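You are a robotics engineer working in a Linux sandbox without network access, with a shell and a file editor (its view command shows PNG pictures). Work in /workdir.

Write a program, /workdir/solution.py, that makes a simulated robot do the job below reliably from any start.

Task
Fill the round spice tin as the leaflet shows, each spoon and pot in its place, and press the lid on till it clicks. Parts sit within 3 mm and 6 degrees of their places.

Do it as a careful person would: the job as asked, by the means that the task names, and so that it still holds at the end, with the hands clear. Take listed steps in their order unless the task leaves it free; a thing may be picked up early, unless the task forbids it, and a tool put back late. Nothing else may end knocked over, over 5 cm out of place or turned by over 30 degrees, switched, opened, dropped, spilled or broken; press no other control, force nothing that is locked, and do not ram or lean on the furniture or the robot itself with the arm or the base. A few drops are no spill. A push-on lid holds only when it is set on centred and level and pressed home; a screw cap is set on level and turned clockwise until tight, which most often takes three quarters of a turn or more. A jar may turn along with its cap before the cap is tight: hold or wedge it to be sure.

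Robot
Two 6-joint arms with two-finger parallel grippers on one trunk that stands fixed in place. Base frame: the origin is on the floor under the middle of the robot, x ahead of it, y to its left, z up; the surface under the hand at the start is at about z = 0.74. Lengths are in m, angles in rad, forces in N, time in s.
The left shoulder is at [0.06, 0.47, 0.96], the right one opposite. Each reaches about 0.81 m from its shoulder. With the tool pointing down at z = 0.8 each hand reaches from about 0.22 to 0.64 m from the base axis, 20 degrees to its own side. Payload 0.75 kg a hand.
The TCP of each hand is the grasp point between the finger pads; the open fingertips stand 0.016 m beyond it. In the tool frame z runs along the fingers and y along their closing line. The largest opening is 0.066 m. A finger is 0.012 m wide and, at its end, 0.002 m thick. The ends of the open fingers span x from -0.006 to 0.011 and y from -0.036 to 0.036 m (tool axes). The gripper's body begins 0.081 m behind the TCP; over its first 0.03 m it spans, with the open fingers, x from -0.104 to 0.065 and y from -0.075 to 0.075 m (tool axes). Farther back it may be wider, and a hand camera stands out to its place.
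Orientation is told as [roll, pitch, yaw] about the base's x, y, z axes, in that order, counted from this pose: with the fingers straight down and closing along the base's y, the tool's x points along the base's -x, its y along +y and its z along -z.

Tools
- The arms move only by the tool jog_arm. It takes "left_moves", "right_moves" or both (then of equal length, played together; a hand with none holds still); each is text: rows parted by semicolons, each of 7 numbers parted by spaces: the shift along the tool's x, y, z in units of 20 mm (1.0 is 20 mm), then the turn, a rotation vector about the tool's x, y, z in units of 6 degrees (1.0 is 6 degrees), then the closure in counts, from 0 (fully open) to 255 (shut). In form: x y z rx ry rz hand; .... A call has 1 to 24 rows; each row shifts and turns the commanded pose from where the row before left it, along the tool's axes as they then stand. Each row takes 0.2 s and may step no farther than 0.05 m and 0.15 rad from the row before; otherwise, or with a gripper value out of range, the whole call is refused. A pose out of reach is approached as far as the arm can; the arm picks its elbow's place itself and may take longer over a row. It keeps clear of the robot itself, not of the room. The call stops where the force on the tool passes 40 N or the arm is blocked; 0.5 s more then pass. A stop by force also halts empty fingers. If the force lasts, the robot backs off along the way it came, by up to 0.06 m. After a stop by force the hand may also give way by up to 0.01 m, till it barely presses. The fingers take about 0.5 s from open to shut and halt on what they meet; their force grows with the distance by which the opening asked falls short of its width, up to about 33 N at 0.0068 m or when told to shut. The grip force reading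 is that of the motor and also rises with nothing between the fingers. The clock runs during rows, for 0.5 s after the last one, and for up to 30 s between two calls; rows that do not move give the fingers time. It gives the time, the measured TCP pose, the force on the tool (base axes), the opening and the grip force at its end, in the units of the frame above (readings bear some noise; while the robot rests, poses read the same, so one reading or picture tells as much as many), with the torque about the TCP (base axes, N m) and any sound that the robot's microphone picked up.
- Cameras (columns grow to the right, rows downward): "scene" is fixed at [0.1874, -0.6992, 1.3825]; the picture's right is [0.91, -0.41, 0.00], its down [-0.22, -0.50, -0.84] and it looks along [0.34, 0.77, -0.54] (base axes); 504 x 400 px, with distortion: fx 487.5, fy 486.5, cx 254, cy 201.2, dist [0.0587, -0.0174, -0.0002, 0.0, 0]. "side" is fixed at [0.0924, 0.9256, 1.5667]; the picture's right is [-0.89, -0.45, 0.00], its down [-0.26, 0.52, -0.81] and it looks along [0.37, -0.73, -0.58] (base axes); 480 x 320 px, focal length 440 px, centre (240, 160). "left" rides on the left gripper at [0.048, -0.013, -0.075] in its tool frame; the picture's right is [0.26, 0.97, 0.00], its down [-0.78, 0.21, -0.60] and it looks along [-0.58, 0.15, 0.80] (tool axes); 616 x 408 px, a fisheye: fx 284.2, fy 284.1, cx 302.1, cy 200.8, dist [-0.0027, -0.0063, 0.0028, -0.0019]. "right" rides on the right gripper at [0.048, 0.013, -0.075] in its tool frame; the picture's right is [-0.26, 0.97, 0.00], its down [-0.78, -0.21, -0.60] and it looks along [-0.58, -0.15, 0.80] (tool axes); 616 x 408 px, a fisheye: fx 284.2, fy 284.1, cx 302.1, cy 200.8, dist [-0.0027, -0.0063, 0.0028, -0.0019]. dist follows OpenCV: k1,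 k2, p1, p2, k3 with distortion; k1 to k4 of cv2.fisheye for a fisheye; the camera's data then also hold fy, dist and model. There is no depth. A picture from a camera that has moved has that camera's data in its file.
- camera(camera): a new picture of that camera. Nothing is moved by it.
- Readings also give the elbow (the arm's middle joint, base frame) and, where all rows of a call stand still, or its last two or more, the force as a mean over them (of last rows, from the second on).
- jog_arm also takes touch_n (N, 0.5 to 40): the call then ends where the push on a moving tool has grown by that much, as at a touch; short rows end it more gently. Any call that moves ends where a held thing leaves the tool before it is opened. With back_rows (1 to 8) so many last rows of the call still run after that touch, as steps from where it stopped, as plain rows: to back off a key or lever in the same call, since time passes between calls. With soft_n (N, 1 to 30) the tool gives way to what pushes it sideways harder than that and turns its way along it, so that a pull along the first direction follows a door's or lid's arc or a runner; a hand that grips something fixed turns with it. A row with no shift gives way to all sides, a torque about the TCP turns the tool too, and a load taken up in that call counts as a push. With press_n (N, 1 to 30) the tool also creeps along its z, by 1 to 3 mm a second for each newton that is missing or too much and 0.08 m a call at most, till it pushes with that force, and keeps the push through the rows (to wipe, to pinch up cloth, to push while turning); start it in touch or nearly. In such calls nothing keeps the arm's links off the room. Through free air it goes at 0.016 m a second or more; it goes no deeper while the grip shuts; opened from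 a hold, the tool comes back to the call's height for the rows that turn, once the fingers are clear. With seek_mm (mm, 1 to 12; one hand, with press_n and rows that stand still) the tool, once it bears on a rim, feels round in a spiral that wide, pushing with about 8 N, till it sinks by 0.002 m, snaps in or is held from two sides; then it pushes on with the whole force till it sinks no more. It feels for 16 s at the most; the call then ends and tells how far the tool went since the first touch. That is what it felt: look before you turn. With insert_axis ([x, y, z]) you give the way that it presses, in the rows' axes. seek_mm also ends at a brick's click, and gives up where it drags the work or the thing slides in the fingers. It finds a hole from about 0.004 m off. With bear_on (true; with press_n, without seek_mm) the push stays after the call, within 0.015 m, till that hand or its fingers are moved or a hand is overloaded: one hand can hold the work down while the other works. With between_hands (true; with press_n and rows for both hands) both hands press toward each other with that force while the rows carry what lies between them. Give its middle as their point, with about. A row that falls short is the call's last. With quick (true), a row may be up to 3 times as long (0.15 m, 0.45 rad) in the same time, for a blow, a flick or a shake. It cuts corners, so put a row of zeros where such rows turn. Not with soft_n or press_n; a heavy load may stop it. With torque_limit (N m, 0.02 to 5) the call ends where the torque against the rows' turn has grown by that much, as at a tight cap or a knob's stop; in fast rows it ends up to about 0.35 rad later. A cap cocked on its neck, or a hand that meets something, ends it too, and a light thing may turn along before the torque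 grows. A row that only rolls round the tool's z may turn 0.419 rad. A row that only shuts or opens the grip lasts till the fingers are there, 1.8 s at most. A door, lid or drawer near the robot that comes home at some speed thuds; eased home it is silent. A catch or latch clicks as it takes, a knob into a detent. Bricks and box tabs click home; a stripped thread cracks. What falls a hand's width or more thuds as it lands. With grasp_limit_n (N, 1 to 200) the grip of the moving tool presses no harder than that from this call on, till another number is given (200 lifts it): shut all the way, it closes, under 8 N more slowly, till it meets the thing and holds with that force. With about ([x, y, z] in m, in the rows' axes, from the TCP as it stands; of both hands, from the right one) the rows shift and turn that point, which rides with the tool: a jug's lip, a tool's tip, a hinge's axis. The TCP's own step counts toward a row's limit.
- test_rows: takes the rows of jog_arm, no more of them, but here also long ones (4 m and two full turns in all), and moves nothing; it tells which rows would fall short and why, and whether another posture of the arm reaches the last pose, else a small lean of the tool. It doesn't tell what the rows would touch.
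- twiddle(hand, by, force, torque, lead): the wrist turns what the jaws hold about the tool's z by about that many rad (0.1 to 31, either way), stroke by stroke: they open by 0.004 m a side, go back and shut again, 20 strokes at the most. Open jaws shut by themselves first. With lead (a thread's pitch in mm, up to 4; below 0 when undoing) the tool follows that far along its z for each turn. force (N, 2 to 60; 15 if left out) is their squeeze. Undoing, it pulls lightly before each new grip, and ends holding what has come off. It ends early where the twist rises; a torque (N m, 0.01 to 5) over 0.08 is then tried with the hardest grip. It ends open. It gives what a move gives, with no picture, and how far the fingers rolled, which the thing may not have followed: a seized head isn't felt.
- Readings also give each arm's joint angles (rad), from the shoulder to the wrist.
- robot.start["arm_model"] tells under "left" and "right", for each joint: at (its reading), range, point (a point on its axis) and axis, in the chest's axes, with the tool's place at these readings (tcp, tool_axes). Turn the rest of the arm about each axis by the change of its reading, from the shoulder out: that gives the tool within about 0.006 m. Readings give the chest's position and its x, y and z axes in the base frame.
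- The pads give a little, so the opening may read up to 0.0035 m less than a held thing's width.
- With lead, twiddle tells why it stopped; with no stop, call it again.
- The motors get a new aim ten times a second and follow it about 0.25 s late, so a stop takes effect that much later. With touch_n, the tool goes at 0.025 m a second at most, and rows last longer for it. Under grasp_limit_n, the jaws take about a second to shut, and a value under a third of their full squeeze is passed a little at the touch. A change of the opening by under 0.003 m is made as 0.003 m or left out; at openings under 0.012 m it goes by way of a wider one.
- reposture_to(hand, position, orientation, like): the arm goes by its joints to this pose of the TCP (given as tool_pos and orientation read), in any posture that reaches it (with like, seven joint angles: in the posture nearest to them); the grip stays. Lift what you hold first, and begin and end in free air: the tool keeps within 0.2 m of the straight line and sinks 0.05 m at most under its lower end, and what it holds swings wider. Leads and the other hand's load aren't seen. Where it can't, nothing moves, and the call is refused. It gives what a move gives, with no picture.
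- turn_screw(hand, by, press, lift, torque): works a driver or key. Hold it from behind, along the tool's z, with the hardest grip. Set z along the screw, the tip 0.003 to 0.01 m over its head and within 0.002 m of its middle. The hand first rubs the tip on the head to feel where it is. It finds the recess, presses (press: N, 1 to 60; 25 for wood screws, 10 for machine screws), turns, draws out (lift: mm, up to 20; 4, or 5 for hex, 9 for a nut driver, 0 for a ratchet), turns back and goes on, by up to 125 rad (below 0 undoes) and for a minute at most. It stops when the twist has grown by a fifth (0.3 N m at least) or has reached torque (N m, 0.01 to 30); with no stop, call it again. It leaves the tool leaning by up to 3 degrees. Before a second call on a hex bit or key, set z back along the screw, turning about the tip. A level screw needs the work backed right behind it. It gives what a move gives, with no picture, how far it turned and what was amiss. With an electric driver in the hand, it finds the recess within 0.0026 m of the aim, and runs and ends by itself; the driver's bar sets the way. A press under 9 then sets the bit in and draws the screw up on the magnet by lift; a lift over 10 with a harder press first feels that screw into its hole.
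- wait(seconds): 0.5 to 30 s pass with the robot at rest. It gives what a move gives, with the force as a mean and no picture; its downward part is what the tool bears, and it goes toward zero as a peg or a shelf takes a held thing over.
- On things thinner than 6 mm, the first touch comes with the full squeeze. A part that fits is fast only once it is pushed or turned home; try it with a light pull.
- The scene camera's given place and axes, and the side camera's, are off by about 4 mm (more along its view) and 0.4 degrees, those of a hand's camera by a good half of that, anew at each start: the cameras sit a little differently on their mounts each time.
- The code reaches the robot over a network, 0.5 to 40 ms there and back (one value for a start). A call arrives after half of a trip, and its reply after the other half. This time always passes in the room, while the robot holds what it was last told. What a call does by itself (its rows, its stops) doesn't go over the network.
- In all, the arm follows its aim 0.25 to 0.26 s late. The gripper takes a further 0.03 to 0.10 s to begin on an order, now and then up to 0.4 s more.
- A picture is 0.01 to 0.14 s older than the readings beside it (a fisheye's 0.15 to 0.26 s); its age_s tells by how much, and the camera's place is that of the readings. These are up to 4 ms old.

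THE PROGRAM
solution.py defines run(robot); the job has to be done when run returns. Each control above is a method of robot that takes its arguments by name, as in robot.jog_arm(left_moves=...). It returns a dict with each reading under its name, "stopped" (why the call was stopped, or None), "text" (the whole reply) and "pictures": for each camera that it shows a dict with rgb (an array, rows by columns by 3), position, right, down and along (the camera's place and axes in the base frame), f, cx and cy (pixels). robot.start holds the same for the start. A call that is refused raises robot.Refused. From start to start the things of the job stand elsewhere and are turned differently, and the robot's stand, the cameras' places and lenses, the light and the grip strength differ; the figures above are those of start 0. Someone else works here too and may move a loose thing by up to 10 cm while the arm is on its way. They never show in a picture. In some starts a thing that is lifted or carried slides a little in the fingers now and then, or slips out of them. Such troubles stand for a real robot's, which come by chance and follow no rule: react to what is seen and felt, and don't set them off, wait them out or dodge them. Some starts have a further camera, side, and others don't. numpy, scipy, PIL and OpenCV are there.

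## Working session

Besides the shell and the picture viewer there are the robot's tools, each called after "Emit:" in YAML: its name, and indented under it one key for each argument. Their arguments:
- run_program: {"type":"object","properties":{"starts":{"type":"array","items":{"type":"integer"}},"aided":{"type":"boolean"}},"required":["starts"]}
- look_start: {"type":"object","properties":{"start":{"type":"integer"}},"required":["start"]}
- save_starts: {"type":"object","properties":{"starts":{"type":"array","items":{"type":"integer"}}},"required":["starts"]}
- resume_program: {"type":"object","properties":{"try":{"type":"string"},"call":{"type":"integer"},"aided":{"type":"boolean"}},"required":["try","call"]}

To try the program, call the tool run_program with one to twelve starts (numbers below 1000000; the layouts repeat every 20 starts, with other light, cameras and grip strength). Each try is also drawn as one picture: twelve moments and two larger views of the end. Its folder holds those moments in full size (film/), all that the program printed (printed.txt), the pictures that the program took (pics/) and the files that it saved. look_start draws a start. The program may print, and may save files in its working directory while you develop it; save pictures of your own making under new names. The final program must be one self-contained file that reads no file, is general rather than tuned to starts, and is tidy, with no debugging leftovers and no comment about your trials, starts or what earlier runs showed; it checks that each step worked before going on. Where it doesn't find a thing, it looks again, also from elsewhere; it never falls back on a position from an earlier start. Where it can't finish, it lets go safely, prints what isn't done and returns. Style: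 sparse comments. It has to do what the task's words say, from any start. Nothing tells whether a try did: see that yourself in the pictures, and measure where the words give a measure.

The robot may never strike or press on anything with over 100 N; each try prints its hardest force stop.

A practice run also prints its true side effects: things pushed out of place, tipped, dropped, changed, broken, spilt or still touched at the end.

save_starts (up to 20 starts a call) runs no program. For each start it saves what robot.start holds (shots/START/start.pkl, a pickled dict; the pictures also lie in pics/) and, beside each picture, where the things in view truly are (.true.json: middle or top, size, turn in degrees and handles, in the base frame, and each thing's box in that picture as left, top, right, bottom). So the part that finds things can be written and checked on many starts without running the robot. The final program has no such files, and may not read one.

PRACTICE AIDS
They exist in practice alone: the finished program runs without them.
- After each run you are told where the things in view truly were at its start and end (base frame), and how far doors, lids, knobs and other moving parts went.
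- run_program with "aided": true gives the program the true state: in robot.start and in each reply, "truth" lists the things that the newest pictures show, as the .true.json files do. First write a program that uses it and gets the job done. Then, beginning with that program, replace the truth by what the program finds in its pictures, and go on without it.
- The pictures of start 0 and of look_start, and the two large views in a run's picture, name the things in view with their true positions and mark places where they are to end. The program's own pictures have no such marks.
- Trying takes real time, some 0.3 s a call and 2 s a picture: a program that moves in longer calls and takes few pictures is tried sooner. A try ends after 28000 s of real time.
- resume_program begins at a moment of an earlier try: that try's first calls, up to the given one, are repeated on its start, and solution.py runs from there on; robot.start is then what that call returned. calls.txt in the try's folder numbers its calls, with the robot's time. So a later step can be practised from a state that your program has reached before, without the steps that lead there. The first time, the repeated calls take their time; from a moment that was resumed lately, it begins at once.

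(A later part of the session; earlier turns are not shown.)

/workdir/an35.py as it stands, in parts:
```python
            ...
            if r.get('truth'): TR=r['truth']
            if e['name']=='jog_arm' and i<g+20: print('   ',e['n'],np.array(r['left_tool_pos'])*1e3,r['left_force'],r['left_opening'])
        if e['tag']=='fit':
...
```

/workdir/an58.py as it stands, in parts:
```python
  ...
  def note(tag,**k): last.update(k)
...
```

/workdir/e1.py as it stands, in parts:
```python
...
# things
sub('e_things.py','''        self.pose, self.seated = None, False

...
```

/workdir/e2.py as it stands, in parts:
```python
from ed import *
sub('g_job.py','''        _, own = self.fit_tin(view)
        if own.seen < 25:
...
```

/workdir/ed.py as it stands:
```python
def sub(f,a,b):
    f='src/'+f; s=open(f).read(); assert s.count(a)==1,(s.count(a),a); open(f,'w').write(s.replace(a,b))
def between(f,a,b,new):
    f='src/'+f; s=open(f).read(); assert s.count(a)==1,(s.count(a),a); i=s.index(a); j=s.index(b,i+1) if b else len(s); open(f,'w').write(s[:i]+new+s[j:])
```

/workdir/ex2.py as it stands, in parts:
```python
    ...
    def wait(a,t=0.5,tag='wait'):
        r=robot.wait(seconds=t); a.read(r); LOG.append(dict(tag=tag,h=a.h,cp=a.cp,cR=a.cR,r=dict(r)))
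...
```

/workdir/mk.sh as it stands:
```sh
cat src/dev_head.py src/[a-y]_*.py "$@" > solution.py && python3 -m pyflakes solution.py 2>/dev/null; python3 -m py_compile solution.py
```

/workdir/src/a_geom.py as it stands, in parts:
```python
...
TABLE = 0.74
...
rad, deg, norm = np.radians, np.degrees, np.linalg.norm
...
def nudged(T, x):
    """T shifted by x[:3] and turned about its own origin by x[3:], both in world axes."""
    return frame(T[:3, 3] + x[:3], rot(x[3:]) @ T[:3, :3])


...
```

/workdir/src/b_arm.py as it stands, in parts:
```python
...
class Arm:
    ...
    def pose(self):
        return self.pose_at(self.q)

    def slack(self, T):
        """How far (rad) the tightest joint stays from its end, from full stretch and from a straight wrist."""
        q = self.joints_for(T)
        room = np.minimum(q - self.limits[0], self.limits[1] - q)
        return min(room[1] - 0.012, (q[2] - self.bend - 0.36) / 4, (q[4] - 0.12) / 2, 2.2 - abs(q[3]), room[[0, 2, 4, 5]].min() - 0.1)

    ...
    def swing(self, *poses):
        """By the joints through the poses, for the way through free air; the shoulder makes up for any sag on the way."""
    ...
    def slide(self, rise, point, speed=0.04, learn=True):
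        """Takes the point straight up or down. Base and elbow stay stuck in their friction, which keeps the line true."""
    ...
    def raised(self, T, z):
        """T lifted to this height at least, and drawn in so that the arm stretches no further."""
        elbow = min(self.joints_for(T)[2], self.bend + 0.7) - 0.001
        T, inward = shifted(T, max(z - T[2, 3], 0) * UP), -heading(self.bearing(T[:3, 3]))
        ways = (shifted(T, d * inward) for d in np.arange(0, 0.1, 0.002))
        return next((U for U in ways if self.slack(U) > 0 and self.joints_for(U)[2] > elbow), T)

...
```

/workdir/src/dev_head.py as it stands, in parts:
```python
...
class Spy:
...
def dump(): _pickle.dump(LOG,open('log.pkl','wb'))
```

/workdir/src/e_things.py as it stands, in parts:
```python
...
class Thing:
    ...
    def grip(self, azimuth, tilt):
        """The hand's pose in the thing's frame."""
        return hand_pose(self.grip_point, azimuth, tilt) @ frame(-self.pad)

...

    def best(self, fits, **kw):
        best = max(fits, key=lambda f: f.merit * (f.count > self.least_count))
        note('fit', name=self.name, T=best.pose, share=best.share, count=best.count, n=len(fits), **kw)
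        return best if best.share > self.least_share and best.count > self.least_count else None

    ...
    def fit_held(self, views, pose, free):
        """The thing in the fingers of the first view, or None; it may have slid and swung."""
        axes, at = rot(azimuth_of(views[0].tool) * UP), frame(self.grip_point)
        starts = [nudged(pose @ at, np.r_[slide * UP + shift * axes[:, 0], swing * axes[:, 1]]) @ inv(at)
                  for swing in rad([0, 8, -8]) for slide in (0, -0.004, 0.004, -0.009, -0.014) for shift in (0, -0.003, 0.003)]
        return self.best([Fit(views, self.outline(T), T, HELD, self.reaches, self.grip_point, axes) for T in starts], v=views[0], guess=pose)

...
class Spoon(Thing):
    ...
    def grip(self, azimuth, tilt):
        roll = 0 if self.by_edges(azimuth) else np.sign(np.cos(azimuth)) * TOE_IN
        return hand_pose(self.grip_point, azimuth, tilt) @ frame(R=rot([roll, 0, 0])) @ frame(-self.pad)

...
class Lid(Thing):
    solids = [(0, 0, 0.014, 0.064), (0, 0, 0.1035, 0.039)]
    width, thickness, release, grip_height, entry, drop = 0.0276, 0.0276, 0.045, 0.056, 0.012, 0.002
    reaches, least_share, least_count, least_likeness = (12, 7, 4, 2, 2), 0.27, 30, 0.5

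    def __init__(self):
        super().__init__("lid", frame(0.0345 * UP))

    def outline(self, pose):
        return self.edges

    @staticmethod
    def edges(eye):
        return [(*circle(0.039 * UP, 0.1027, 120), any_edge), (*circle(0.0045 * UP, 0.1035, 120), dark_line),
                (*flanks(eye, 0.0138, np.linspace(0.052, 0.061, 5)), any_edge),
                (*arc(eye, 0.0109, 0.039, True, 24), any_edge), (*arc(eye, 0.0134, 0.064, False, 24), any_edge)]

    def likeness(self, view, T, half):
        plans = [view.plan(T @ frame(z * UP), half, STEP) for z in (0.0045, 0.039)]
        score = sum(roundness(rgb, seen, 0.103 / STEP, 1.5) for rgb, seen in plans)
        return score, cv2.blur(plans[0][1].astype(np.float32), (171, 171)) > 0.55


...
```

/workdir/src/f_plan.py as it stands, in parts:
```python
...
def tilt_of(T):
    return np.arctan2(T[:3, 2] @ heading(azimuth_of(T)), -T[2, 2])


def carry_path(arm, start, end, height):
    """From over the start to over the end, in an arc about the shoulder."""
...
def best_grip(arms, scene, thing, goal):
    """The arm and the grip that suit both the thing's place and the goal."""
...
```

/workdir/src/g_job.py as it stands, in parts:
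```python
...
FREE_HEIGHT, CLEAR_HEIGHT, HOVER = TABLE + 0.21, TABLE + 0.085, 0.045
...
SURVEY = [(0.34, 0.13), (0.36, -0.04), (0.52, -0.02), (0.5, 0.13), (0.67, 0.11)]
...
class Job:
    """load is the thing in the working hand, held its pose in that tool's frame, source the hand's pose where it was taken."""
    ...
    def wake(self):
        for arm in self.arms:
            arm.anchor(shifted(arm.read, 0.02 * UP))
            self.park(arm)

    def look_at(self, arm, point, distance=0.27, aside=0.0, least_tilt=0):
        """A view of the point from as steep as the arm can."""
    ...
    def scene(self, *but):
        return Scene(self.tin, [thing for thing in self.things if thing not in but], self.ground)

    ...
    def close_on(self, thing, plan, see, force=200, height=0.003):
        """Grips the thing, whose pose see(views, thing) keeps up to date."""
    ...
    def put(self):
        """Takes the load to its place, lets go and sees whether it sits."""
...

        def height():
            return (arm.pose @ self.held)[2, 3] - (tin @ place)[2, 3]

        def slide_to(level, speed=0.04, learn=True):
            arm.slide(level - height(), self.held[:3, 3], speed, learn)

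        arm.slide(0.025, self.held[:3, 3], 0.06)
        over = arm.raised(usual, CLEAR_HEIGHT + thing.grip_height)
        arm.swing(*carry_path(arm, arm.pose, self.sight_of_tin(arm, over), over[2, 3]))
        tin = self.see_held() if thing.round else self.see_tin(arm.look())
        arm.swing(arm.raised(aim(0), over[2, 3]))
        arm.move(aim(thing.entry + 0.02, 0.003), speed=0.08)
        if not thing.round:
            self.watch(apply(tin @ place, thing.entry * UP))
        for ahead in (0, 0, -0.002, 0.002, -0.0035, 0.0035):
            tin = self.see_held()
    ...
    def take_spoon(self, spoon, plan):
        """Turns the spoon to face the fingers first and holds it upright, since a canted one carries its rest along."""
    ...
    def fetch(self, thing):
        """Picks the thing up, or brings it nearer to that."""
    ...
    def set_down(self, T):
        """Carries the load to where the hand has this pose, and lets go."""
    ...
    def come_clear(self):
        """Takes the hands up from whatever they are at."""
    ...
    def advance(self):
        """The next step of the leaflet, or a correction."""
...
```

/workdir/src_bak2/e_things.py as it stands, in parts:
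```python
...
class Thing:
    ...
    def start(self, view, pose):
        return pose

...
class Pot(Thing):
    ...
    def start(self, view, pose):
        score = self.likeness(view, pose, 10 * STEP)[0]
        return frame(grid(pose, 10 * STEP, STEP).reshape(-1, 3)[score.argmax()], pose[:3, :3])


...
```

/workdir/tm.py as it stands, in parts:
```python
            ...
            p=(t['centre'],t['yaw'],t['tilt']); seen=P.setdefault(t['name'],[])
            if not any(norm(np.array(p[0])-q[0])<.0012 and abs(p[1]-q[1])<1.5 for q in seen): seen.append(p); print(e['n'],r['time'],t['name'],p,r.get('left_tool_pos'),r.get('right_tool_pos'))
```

```bash
cd /workdir && cat > e3.py <<'E'
from ed import *
sub('e_things.py','''    def best(self, fits, **kw):''','''    def best(self, fits, ease=0.0, **kw):''')
sub('e_things.py','best.share > self.least_share and','best.share > self.least_share * (1 - ease) and')
sub('e_things.py','for T in starts], v=views[0], guess=pose)','for T in starts], 0.25, v=views[0], guess=pose)')
sub('e_things.py','(12, 7, 4, 2, 2), 0.27, 30, 0.5','(12, 7, 4, 2, 2), 0.3, 30, 0.5')
sub('g_job.py','over = arm.raised(usual, CLEAR_HEIGHT + thing.grip_height)','over = arm.raised(usual, CLEAR_HEIGHT + thing.grip_height + 0.025 * (thing is self.lid))')
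E
python3 e3.py; cat > ex9.py <<'E'


def run(robot):
    robot=Spy(robot); j=Job(robot); rng=np.random.default_rng(int(1e6*abs(robot.start['left_tool_pos'][0]+robot.start['right_tool_pos'][2]*1.37)))
    def drop(th,where):
        plan=best_grip(j.arms,j.scene(th),th,j.tin@th.place)
        if not plan: return
        j.close_on(th,plan,j.see_loose) if th.round else j.take_spoon(th,plan)
        arm=plan.arm; arm.slide(.025,j.held[:3,3],.06)
        path=carry_path(arm,arm.pose,plan.end,CLEAR_HEIGHT+th.grip_height+.025*(th is j.lid))
        arm.swing(*path[:where+1])
        if th.round and th is not j.lid and where<5: 
            T=nudged(arm.pose,np.r_[0,0,0,arm.pose[:3,1]*rad(rng.uniform(15,35))*(1 if tilt_of(arm.pose)>.3 else -1)])
            if arm.slack(T)>0: arm.swing(T)
        at=arm.pose@j.held; arm.grip(arm.opening+.008,rows=6); j.load=None; th.pose=None; arm.closure=0
        V=[j.look_at(a,np.array([x,y*np.sign(a.shoulder[1]),TABLE+.04])) for a in sorted(j.arms,key=lambda a:a is not j.working) for x,y in SURVEY]
        p=np.r_[at[:2,3],TABLE+.03]; a=min(j.arms,key=lambda a:norm(p-a.shoulder))
        W=[j.look_at(a,p,.22,s,10) for s in rad([-60,60,0])]
        for k,v in enumerate(V+W):
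            if v: note('fallview',v=v,near=k>=len(V))
        note('fall',name=th.name,at=at,tin=j.tin,poses=[t.pose for t in j.things],seated=[t.seated for t in j.things],truth=robot.wait(seconds=.5).get('truth'))
    try:
        j.wake(); j.advance(); k=rng.integers(0,6)
        for i,th in enumerate(j.things):
            try:
                if i==0: drop(th,rng.integers(1,9))
                elif i==1: continue
                elif i==9: drop(th,rng.integers(1,9))
                elif i-2<k: j.fetch(th); j.put()
                elif i-2==k: drop(th,rng.integers(6,9))
                elif i-2<k+3: drop(th,rng.integers(1,6))
            except Trouble as e:
                print(i,e); j.come_clear()
                if j.load: j.set_down(j.source)
    except Trouble as e: print(e)
    finally: dump()
E
sh mk.sh ex9.py
```

```text
(no output)
```

Emit:
run_program:
  starts: [40,41,42,43,44,45,46,47,48,49]
  aided: true

```text
start 40: the program ran to its end; ended at 816 s after 494 calls; force stops 0; side effects: none; picture: runs/026_start40/film.png
truly, at the start (base frame, m): spice tin middle [0.422, -0.116, 0.762], turned -85.0 degrees; salt pot middle [0.403, 0.117, 0.767], turned 82.0 degrees; chilli pot middle [0.502, 0.047, 0.767], turned 90.0 degrees; turmeric pot middle [0.304, 0.123, 0.767], turned 108.0 degrees; cardamom pot middle [0.294, 0.043, 0.767], turned 87.0 degrees; cumin pot middle [0.556, 0.143, 0.767], turned 91.0 degrees; pepper pot middle [0.403, 0.04, 0.767], turned 110.0 degrees; coriander pot middle [0.486, 0.147, 0.767], turned 85.0 degrees; spice spoon middle [0.65, 0.121, 0.779], turned -86.0 degrees; spice spoon middle [0.655, 0.051, 0.779], turned -86.0 degrees; spice tin lid middle [0.668, -0.134, 0.772], turned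 91.0 degrees; kulfi cone middle [0.426, -0.319, 0.764], turned -90.0 degrees; cone lid middle [0.317, -0.33, 0.75], turned 90.0 degrees; cone rest middle [0.425, -0.355, 0.746], turned -90.0 degrees; kulfi cone middle [0.426, -0.391, 0.764], turned -90.0 degrees; kulfi cone middle [0.568, -0.319, 0.764], turned -90.0 degrees
truly, at the end (base frame, m): spice tin middle [0.422, -0.116, 0.762], turned -85.0 degrees; salt pot middle [0.423, -0.116, 0.771], turned -34.0 degrees; chilli pot middle [0.424, -0.053, 0.776], turned 78.0 degrees; turmeric pot middle [0.483, -0.138, 0.776], turned -11.0 degrees; cardamom pot middle [0.476, -0.078, 0.771], turned -29.0 degrees; cumin pot middle [0.556, 0.143, 0.767], turned 91.0 degrees; pepper pot middle [0.4, 0.038, 0.767], turned 112.0 degrees; coriander pot middle [0.442, 0.067, 0.767], turned 56.0 degrees; spice spoon middle [0.479, -0.111, 0.752], turned 88.0 degrees; spice spoon middle [0.654, 0.054, 0.779], turned -86.0 degrees; spice tin lid middle [0.482, -0.102, 0.804], turned 46.0 degrees; kulfi cone middle [0.426, -0.319, 0.764], turned -90.0 degrees; mister pump middle [0.409, 0.215, 0.817], turned -90.0 degrees; mister bottle middle [0.39, 0.362, 0.81], turned -90.0 degrees; cone lid middle [0.317, -0.33, 0.75], turned 90.0 degrees; kulfi cone middle [0.568, -0.319, 0.764], turned -90.0 degrees

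start 41: the program ran to its end; ended at 419 s after 254 calls; force stops 0; side effects: sx cardamom is still touched; picture: runs/026_start41/film.png
truly, at the start (base frame, m): spice tin middle [0.382, -0.123, 0.762], turned -84.0 degrees; salt pot middle [0.406, 0.135, 0.767], turned 104.0 degrees; chilli pot middle [0.508, 0.047, 0.767], turned 98.0 degrees; turmeric pot middle [0.325, 0.135, 0.767], turned 92.0 degrees; cardamom pot middle [0.295, 0.039, 0.767], turned 85.0 degrees; cumin pot middle [0.561, 0.144, 0.767], turned 100.0 degrees; pepper pot middle [0.425, 0.031, 0.767], turned 83.0 degrees; coriander pot middle [0.487, 0.131, 0.767], turned 92.0 degrees; spice spoon middle [0.683, 0.135, 0.779], turned -87.0 degrees; spice spoon middle [0.686, 0.065, 0.779], turned -87.0 degrees; spice tin lid middle [0.621, -0.108, 0.772], turned 87.0 degrees; mister pump middle [0.409, 0.215, 0.817], turned -90.0 degrees; kulfi cone middle [0.426, -0.319, 0.764], turned -90.0 degrees; cone lid middle [0.317, -0.33, 0.75], turned 90.0 degrees; mister cap middle [0.33, 0.225, 0.765], turned 90.0 degrees; cone rest middle [0.425, -0.355, 0.746], turned -90.0 degrees
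truly, at the end (base frame, m): spice tin middle [0.382, -0.122, 0.762], turned -84.0 degrees; salt pot middle [0.376, -0.06, 0.779], turned 1.0 degrees; chilli pot middle [0.508, 0.047, 0.767], turned 98.0 degrees; turmeric pot middle [0.325, 0.135, 0.767], turned 92.0 degrees; cardamom pot middle [0.292, 0.054, 0.767], turned 73.0 degrees; cumin pot middle [0.561, 0.144, 0.767], turned 100.0 degrees; pepper pot middle [0.425, 0.031, 0.767], turned 83.0 degrees; coriander pot middle [0.487, 0.131, 0.767], turned 92.0 degrees; spice spoon middle [0.621, 0.085, 0.744], turned -36.0 degrees; spice spoon middle [0.685, 0.063, 0.779], turned -86.0 degrees; spice tin lid middle [0.621, -0.108, 0.772], turned 87.0 degrees; mister cap middle [0.33, 0.225, 0.765], turned 90.0 degrees; mister pump middle [0.409, 0.215, 0.817], turned -90.0 degrees; mister bottle middle [0.39, 0.362, 0.81], turned -90.0 degrees; spray button middle [0.33, 0.288, 0.756], turned -90.0 degrees; mister collar middle [0.41, 0.28, 0.76], turned 90.0 degrees
3 the right arm was stopped: stopped in row 5 (right hand): the held thing left the tool; the commanded pose is now the measured one
the cardamom pot has slipped out

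start 42: the program ran to its end; ended at 736 s after 440 calls; force stops 0; side effects: none; picture: runs/026_start42/film.png
truly, at the start (base frame, m): spice tin middle [0.398, -0.123, 0.762], turned -90.0 degrees; salt pot middle [0.413, 0.125, 0.767], turned 88.0 degrees; chilli pot middle [0.499, 0.033, 0.767], turned 98.0 degrees; turmeric pot middle [0.34, 0.147, 0.767], turned 82.0 degrees; cardamom pot middle [0.297, 0.067, 0.767], turned 90.0 degrees; cumin pot middle [0.564, 0.149, 0.767], turned 98.0 degrees; pepper pot middle [0.379, 0.042, 0.767], turned 87.0 degrees; coriander pot middle [0.483, 0.142, 0.767], turned 99.0 degrees; spice spoon middle [0.644, 0.15, 0.779], turned -81.0 degrees; spice spoon middle [0.655, 0.081, 0.779], turned -81.0 degrees; spice tin lid middle [0.63, -0.128, 0.772], turned 86.0 degrees; mister pump middle [0.409, 0.215, 0.817], turned -90.0 degrees; kulfi cone middle [0.426, -0.319, 0.764], turned -90.0 degrees; mister cap middle [0.33, 0.225, 0.765], turned 90.0 degrees; cone lid middle [0.317, -0.33, 0.75], turned 90.0 degrees; cone rest middle [0.425, -0.355, 0.746], turned -90.0 degrees
truly, at the end (base frame, m): spice tin middle [0.398, -0.123, 0.762], turned -90.0 degrees; salt pot middle [0.398, -0.122, 0.771], turned 8.0 degrees; chilli pot middle [0.476, -0.015, 0.767], turned 80.0 degrees; turmeric pot middle [0.442, 0.032, 0.765], turned -20.0 degrees; cardamom pot middle [0.453, -0.091, 0.771], turned -32.0 degrees; cumin pot middle [0.564, 0.149, 0.767], turned 98.0 degrees; pepper pot middle [0.369, 0.057, 0.767], turned 92.0 degrees; coriander pot middle [0.483, 0.142, 0.767], turned 99.0 degrees; spice spoon middle [0.597, 0.099, 0.744], turned 73.0 degrees; spice spoon middle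 [0.657, 0.082, 0.779], turned -83.0 degrees; spice tin lid middle [0.562, -0.116, 0.8], turned 78.0 degrees; kulfi cone middle [0.568, -0.319, 0.764], turned -90.0 degrees; mister pump middle [0.409, 0.215, 0.817], turned -90.0 degrees; mister bottle middle [0.39, 0.362, 0.81], turned -90.0 degrees; kulfi cone middle [0.426, -0.319, 0.764], turned -90.0 degrees; cone rest middle [0.567, -0.355, 0.746], turned -90.0 degrees

start 43: the program ran to its end; ended at 151 s after 82 calls; force stops 0; side effects: none; picture: runs/026_start43/film.png
truly, at the start (base frame, m): spice tin middle [0.411, -0.119, 0.762], turned -78.0 degrees; salt pot middle [0.396, 0.145, 0.767], turned 105.0 degrees; chilli pot middle [0.534, 0.048, 0.767], turned 80.0 degrees; turmeric pot middle [0.301, 0.126, 0.767], turned 86.0 degrees; cardamom pot middle [0.328, 0.047, 0.767], turned 91.0 degrees; cumin pot middle [0.558, 0.143, 0.767], turned 80.0 degrees; pepper pot middle [0.447, 0.046, 0.767], turned 100.0 degrees; coriander pot middle [0.479, 0.141, 0.767], turned 80.0 degrees; spice spoon middle [0.661, 0.125, 0.779], turned -86.0 degrees; spice spoon middle [0.666, 0.055, 0.779], turned -86.0 degrees; spice tin lid middle [0.649, -0.115, 0.772], turned 90.0 degrees; mister pump middle [0.409, 0.215, 0.817], turned -90.0 degrees; mister cap middle [0.33, 0.225, 0.765], turned 90.0 degrees; spray button middle [0.33, 0.288, 0.756], turned -90.0 degrees; mister collar middle [0.41, 0.28, 0.76], turned 90.0 degrees; kulfi cone middle [0.426, -0.319, 0.764], turned -90.0 degrees
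truly, at the end (base frame, m): spice tin middle [0.351, -0.109, 0.762], turned -79.0 degrees; salt pot middle [0.396, 0.145, 0.767], turned 105.0 degrees; chilli pot middle [0.534, 0.048, 0.767], turned 80.0 degrees; turmeric pot middle [0.301, 0.126, 0.767], turned 86.0 degrees; cardamom pot middle [0.328, 0.047, 0.767], turned 91.0 degrees; cumin pot middle [0.558, 0.143, 0.767], turned 80.0 degrees; pepper pot middle [0.447, 0.046, 0.767], turned 100.0 degrees; coriander pot middle [0.479, 0.141, 0.767], turned 80.0 degrees; spice spoon middle [0.661, 0.125, 0.779], turned -86.0 degrees; spice spoon middle [0.666, 0.055, 0.779], turned -86.0 degrees; spice tin lid middle [0.649, -0.115, 0.772], turned 90.0 degrees; kulfi cone middle [0.426, -0.319, 0.764], turned -90.0 degrees; mister pump middle [0.409, 0.215, 0.817], turned -90.0 degrees; mister bottle middle [0.39, 0.362, 0.81], turned -90.0 degrees; cone lid middle [0.317, -0.33, 0.75], turned 90.0 degrees; cone rest middle [0.425, -0.355, 0.746], turned -90.0 degrees
the tin was moved

start 44: the program ran to its end; ended at 453 s after 275 calls; force stops 0; side effects: sx turmeric is still touched; picture: runs/026_start44/film.png
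truly, at the start (base frame, m): spice tin middle [0.41, -0.118, 0.762], turned -99.0 degrees; salt pot middle [0.403, 0.124, 0.767], turned 120.0 degrees; chilli pot middle [0.486, 0.053, 0.767], turned 86.0 degrees; turmeric pot middle [0.299, 0.141, 0.767], turned 84.0 degrees; cardamom pot middle [0.297, 0.055, 0.767], turned 96.0 degrees; cumin pot middle [0.559, 0.152, 0.767], turned 94.0 degrees; pepper pot middle [0.378, 0.043, 0.767], turned 91.0 degrees; coriander pot middle [0.485, 0.125, 0.767], turned 90.0 degrees; spice spoon middle [0.663, 0.129, 0.779], turned -94.0 degrees; spice spoon middle [0.658, 0.059, 0.779], turned -94.0 degrees; spice tin lid middle [0.655, -0.113, 0.772], turned 89.0 degrees; mister pump middle [0.409, 0.215, 0.817], turned -90.0 degrees; mister cap middle [0.33, 0.225, 0.765], turned 90.0 degrees; spray button middle [0.33, 0.288, 0.756], turned -90.0 degrees; mister collar middle [0.41, 0.28, 0.76], turned 90.0 degrees; mister board middle [0.375, 0.3, 0.786], turned -90.0 degrees
truly, at the end (base frame, m): spice tin middle [0.412, -0.12, 0.762], turned -99.0 degrees; salt pot middle [0.412, -0.119, 0.771], turned 20.0 degrees; chilli pot middle [0.483, 0.054, 0.767], turned 83.0 degrees; turmeric pot middle [0.315, 0.156, 0.767], turned 80.0 degrees; cardamom pot middle [0.473, -0.098, 0.771], turned -30.0 degrees; cumin pot middle [0.559, 0.152, 0.767], turned 94.0 degrees; pepper pot middle [0.378, 0.043, 0.767], turned 91.0 degrees; coriander pot middle [0.485, 0.125, 0.767], turned 90.0 degrees; spice spoon middle [0.522, -0.012, 0.744], turned 151.0 degrees; spice spoon middle [0.658, 0.059, 0.779], turned -95.0 degrees; spice tin lid middle [0.655, -0.113, 0.772], turned 89.0 degrees; mister pump middle [0.409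, 0.215, 0.817], turned -90.0 degrees; mister board middle [0.375, 0.3, 0.786], turned -90.0 degrees; mister collar middle [0.41, 0.28, 0.76], turned 90.0 degrees; mister bottle middle [0.39, 0.362, 0.81], turned -90.0 degrees; orange tray middle [0.585, 0.3, 0.757], turned -90.0 degrees
4 the right arm was stopped: stopped in row 5 (right hand): the held thing left the tool; the commanded pose is now the measured one
the turmeric pot has slipped out

start 45: the program ran to its end; ended at 752 s after 448 calls; force stops 0; side effects: none; picture: runs/026_start45/film.png
truly, at the start (base frame, m): spice tin middle [0.391, -0.125, 0.762], turned -93.0 degrees; salt pot middle [0.403, 0.143, 0.767], turned 106.0 degrees; chilli pot middle [0.524, 0.029, 0.767], turned 75.0 degrees; turmeric pot middle [0.313, 0.139, 0.767], turned 79.0 degrees; cardamom pot middle [0.319, 0.028, 0.767], turned 117.0 degrees; cumin pot middle [0.555, 0.141, 0.767], turned 95.0 degrees; pepper pot middle [0.406, 0.059, 0.767], turned 74.0 degrees; coriander pot middle [0.48, 0.141, 0.767], turned 77.0 degrees; spice spoon middle [0.685, 0.141, 0.779], turned -95.0 degrees; spice spoon middle [0.68, 0.071, 0.779], turned -95.0 degrees; spice tin lid middle [0.649, -0.136, 0.772], turned 91.0 degrees; mister pump middle [0.409, 0.215, 0.817], turned -90.0 degrees; kulfi cone middle [0.426, -0.319, 0.764], turned -90.0 degrees; cone lid middle [0.317, -0.33, 0.75], turned 90.0 degrees; cone rest middle [0.425, -0.355, 0.746], turned -90.0 degrees; kulfi cone middle [0.426, -0.391, 0.764], turned -90.0 degrees
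truly, at the end (base frame, m): spice tin middle [0.391, -0.126, 0.762], turned -93.0 degrees; salt pot middle [0.391, -0.127, 0.771], turned -19.0 degrees; chilli pot middle [0.484, -0.01, 0.767], turned 59.0 degrees; turmeric pot middle [0.392, -0.067, 0.775], turned -8.0 degrees; cardamom pot middle [0.449, -0.097, 0.771], turned -6.0 degrees; cumin pot middle [0.555, 0.141, 0.767], turned 95.0 degrees; pepper pot middle [0.406, 0.059, 0.767], turned 74.0 degrees; coriander pot middle [0.48, 0.141, 0.767], turned 77.0 degrees; spice spoon middle [0.61, -0.098, 0.744], turned -29.0 degrees; spice spoon middle [0.679, 0.071, 0.779], turned -93.0 degrees; spice tin lid middle [0.622, -0.134, 0.772], turned 92.0 degrees; kulfi cone middle [0.568, -0.319, 0.764], turned -90.0 degrees; mister pump middle [0.409, 0.215, 0.817], turned -90.0 degrees; mister bottle middle [0.39, 0.362, 0.81], turned -90.0 degrees; cone rest middle [0.567, -0.355, 0.746], turned -90.0 degrees; kulfi cone middle [0.426, -0.319, 0.764], turned -90.0 degrees

start 46: the program ran to its end; ended at 685 s after 418 calls; force stops 0; side effects: none; picture: runs/026_start46/film.png
truly, at the start (base frame, m): spice tin middle [0.404, -0.112, 0.762], turned -98.0 degrees; salt pot middle [0.41, 0.126, 0.767], turned 97.0 degrees; chilli pot middle [0.486, 0.053, 0.767], turned 102.0 degrees; turmeric pot middle [0.331, 0.135, 0.767], turned 98.0 degrees; cardamom pot middle [0.318, 0.048, 0.767], turned 107.0 degrees; cumin pot middle [0.561, 0.116, 0.767], turned 84.0 degrees; pepper pot middle [0.404, 0.045, 0.767], turned 94.0 degrees; coriander pot middle [0.484, 0.142, 0.767], turned 88.0 degrees; spice spoon middle [0.677, 0.136, 0.779], turned -106.0 degrees; spice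 spoon middle [0.658, 0.068, 0.779], turned -106.0 degrees; spice tin lid middle [0.641, -0.12, 0.772], turned 88.0 degrees; mister pump middle [0.409, 0.215, 0.817], turned -90.0 degrees; kulfi cone middle [0.426, -0.319, 0.764], turned -90.0 degrees; cone lid middle [0.317, -0.33, 0.75], turned 90.0 degrees; mister cap middle [0.33, 0.225, 0.765], turned 90.0 degrees; cone rest middle [0.425, -0.355, 0.746], turned -90.0 degrees
truly, at the end (base frame, m): spice tin middle [0.404, -0.113, 0.762], turned -98.0 degrees; salt pot middle [0.408, -0.11, 0.775], turned -66.0 degrees; chilli pot middle [0.485, 0.053, 0.767], turned 102.0 degrees; turmeric pot middle [0.399, -0.051, 0.777], turned 32.0 degrees; cardamom pot middle [0.35, 0.003, 0.767], turned 95.0 degrees; cumin pot middle [0.561, 0.116, 0.767], turned 84.0 degrees; pepper pot middle [0.404, 0.045, 0.767], turned 94.0 degrees; coriander pot middle [0.484, 0.142, 0.767], turned 88.0 degrees; spice spoon middle [0.54, 0.041, 0.744], turned 147.0 degrees; spice spoon middle [0.656, 0.068, 0.779], turned -104.0 degrees; spice tin lid middle [0.508, -0.108, 0.801], turned 65.0 degrees; kulfi cone middle [0.426, -0.319, 0.764], turned -90.0 degrees; kulfi cone middle [0.568, -0.319, 0.764], turned -90.0 degrees; mister pump middle [0.409, 0.215, 0.817], turned -90.0 degrees; mister bottle middle [0.39, 0.362, 0.81], turned -90.0 degrees; cone rest middle [0.425, -0.355, 0.746], turned -90.0 degrees

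start 47: the program ran to its end; ended at 895 s after 553 calls; force stops 0; side effects: none; picture: runs/026_start47/film.png
truly, at the start (base frame, m): spice tin middle [0.403, -0.106, 0.762], turned -94.0 degrees; salt pot middle [0.396, 0.147, 0.767], turned 85.0 degrees; chilli pot middle [0.51, 0.045, 0.767], turned 100.0 degrees; turmeric pot middle [0.303, 0.118, 0.767], turned 88.0 degrees; cardamom pot middle [0.316, 0.044, 0.767], turned 92.0 degrees; cumin pot middle [0.558, 0.146, 0.767], turned 99.0 degrees; pepper pot middle [0.408, 0.053, 0.767], turned 85.0 degrees; coriander pot middle [0.479, 0.123, 0.767], turned 97.0 degrees; spice spoon middle [0.653, 0.136, 0.779], turned -78.0 degrees; spice spoon middle [0.668, 0.068, 0.779], turned -78.0 degrees; spice tin lid middle [0.642, -0.107, 0.772], turned 90.0 degrees; mister pump middle [0.409, 0.215, 0.817], turned -90.0 degrees; mister cap middle [0.33, 0.225, 0.765], turned 90.0 degrees; kulfi cone middle [0.426, -0.319, 0.764], turned -90.0 degrees; cone lid middle [0.317, -0.33, 0.75], turned 90.0 degrees; spray button middle [0.33, 0.288, 0.756], turned -90.0 degrees
truly, at the end (base frame, m): spice tin middle [0.406, -0.112, 0.762], turned -95.0 degrees; salt pot middle [0.398, 0.151, 0.767], turned 81.0 degrees; chilli pot middle [0.503, 0.009, 0.767], turned 73.0 degrees; turmeric pot middle [0.352, -0.075, 0.771], turned -155.0 degrees; cardamom pot middle [0.465, -0.085, 0.771], turned -30.0 degrees; cumin pot middle [0.558, 0.146, 0.767], turned 99.0 degrees; pepper pot middle [0.408, 0.053, 0.767], turned 85.0 degrees; coriander pot middle [0.411, -0.047, 0.771], turned 11.0 degrees; spice spoon middle [0.419, -0.129, 0.756], turned -3.0 degrees; spice spoon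 middle [0.668, 0.07, 0.779], turned -77.0 degrees; spice tin lid middle [0.504, -0.123, 0.803], turned 69.0 degrees; kulfi cone middle [0.426, -0.319, 0.764], turned -90.0 degrees; mister pump middle [0.409, 0.215, 0.817], turned -90.0 degrees; mister bottle middle [0.39, 0.362, 0.81], turned -90.0 degrees; kulfi cone middle [0.568, -0.319, 0.764], turned -90.0 degrees; cone rest middle [0.425, -0.355, 0.746], turned -90.0 degrees
2 the salt pot did not go in

start 48: the program ran to its end; ended at 833 s after 510 calls; force stops 0; side effects: none; picture: runs/026_start48/film.png
truly, at the start (base frame, m): spice tin middle [0.394, -0.115, 0.762], turned -90.0 degrees; salt pot middle [0.403, 0.112, 0.767], turned 86.0 degrees; chilli pot middle [0.534, 0.046, 0.767], turned 121.0 degrees; turmeric pot middle [0.325, 0.12, 0.767], turned 80.0 degrees; cardamom pot middle [0.307, 0.039, 0.767], turned 79.0 degrees; cumin pot middle [0.558, 0.138, 0.767], turned 83.0 degrees; pepper pot middle [0.434, 0.041, 0.767], turned 89.0 degrees; coriander pot middle [0.483, 0.122, 0.767], turned 92.0 degrees; spice spoon middle [0.646, 0.127, 0.779], turned -65.0 degrees; spice spoon middle [0.675, 0.064, 0.779], turned -65.0 degrees; spice tin lid middle [0.628, -0.133, 0.772], turned 93.0 degrees; mister pump middle [0.409, 0.215, 0.817], turned -90.0 degrees; mister cap middle [0.33, 0.225, 0.765], turned 90.0 degrees; mister collar middle [0.41, 0.28, 0.76], turned 90.0 degrees; spray button middle [0.33, 0.288, 0.756], turned -90.0 degrees; mister bottle middle [0.39, 0.362, 0.81], turned -90.0 degrees
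truly, at the end (base frame, m): spice tin middle [0.392, -0.118, 0.762], turned -90.0 degrees; salt pot middle [0.392, -0.118, 0.771], turned -54.0 degrees; chilli pot middle [0.392, -0.183, 0.771], turned 20.0 degrees; turmeric pot middle [0.448, -0.151, 0.771], turned -79.0 degrees; cardamom pot middle [0.449, -0.086, 0.771], turned -40.0 degrees; cumin pot middle [0.483, 0.083, 0.767], turned 54.0 degrees; pepper pot middle [0.343, -0.071, 0.783], turned 161.0 degrees; coriander pot middle [0.336, -0.15, 0.771], turned 2.0 degrees; spice spoon middle [0.518, -0.017, 0.744], turned -106.0 degrees; spice spoon middle [0.675, 0.064, 0.779], turned -65.0 degrees; spice tin lid middle [0.442, -0.123, 0.808], turned 58.0 degrees; kulfi cone middle [0.426, -0.319, 0.764], turned -90.0 degrees; mister pump middle [0.409, 0.215, 0.817], turned -90.0 degrees; mister bottle middle [0.39, 0.362, 0.81], turned -90.0 degrees; cone lid middle [0.317, -0.33, 0.75], turned 90.0 degrees; cone rest middle [0.425, -0.355, 0.746], turned -90.0 degrees

start 49: the program ran to its end; ended at 822 s after 487 calls; force stops 0; side effects: none; picture: runs/026_start49/film.png
truly, at the start (base frame, m): spice tin middle [0.418, -0.108, 0.762], turned -86.0 degrees; salt pot middle [0.406, 0.134, 0.767], turned 90.0 degrees; chilli pot middle [0.478, 0.048, 0.767], turned 90.0 degrees; turmeric pot middle [0.336, 0.124, 0.767], turned 86.0 degrees; cardamom pot middle [0.332, 0.049, 0.767], turned 92.0 degrees; cumin pot middle [0.56, 0.103, 0.767], turned 61.0 degrees; pepper pot middle [0.405, 0.046, 0.767], turned 82.0 degrees; coriander pot middle [0.477, 0.136, 0.767], turned 99.0 degrees; spice spoon middle [0.677, 0.126, 0.779], turned -75.0 degrees; spice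 spoon middle [0.695, 0.058, 0.779], turned -75.0 degrees; spice tin lid middle [0.648, -0.113, 0.772], turned 91.0 degrees; mister pump middle [0.409, 0.215, 0.817], turned -90.0 degrees; mister cap middle [0.33, 0.225, 0.765], turned 90.0 degrees; spray button middle [0.33, 0.288, 0.756], turned -90.0 degrees; mister collar middle [0.41, 0.28, 0.76], turned 90.0 degrees; mister board middle [0.375, 0.3, 0.786], turned -90.0 degrees
truly, at the end (base frame, m): spice tin middle [0.419, -0.107, 0.762], turned -86.0 degrees; salt pot middle [0.419, -0.106, 0.771], turned -18.0 degrees; chilli pot middle [0.374, -0.059, 0.781], turned 44.0 degrees; turmeric pot middle [0.477, -0.135, 0.771], turned -60.0 degrees; cardamom pot middle [0.472, -0.071, 0.771], turned -13.0 degrees; cumin pot middle [0.56, 0.103, 0.767], turned 61.0 degrees; pepper pot middle [0.402, 0.045, 0.767], turned 82.0 degrees; coriander pot middle [0.467, 0.069, 0.765], turned 119.0 degrees; spice spoon middle [0.626, 0.065, 0.744], turned -88.0 degrees; spice spoon middle [0.687, 0.087, 0.779], turned -75.0 degrees; spice tin lid middle [0.523, -0.104, 0.8], turned 68.0 degrees; mister pump middle [0.409, 0.215, 0.817], turned -90.0 degrees; kulfi cone middle [0.568, -0.319, 0.764], turned -90.0 degrees; kulfi cone middle [0.426, -0.319, 0.764], turned -90.0 degrees; mister bottle middle [0.39, 0.362, 0.81], turned -90.0 degrees; cone rest middle [0.425, -0.355, 0.746], turned -90.0 degrees
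```

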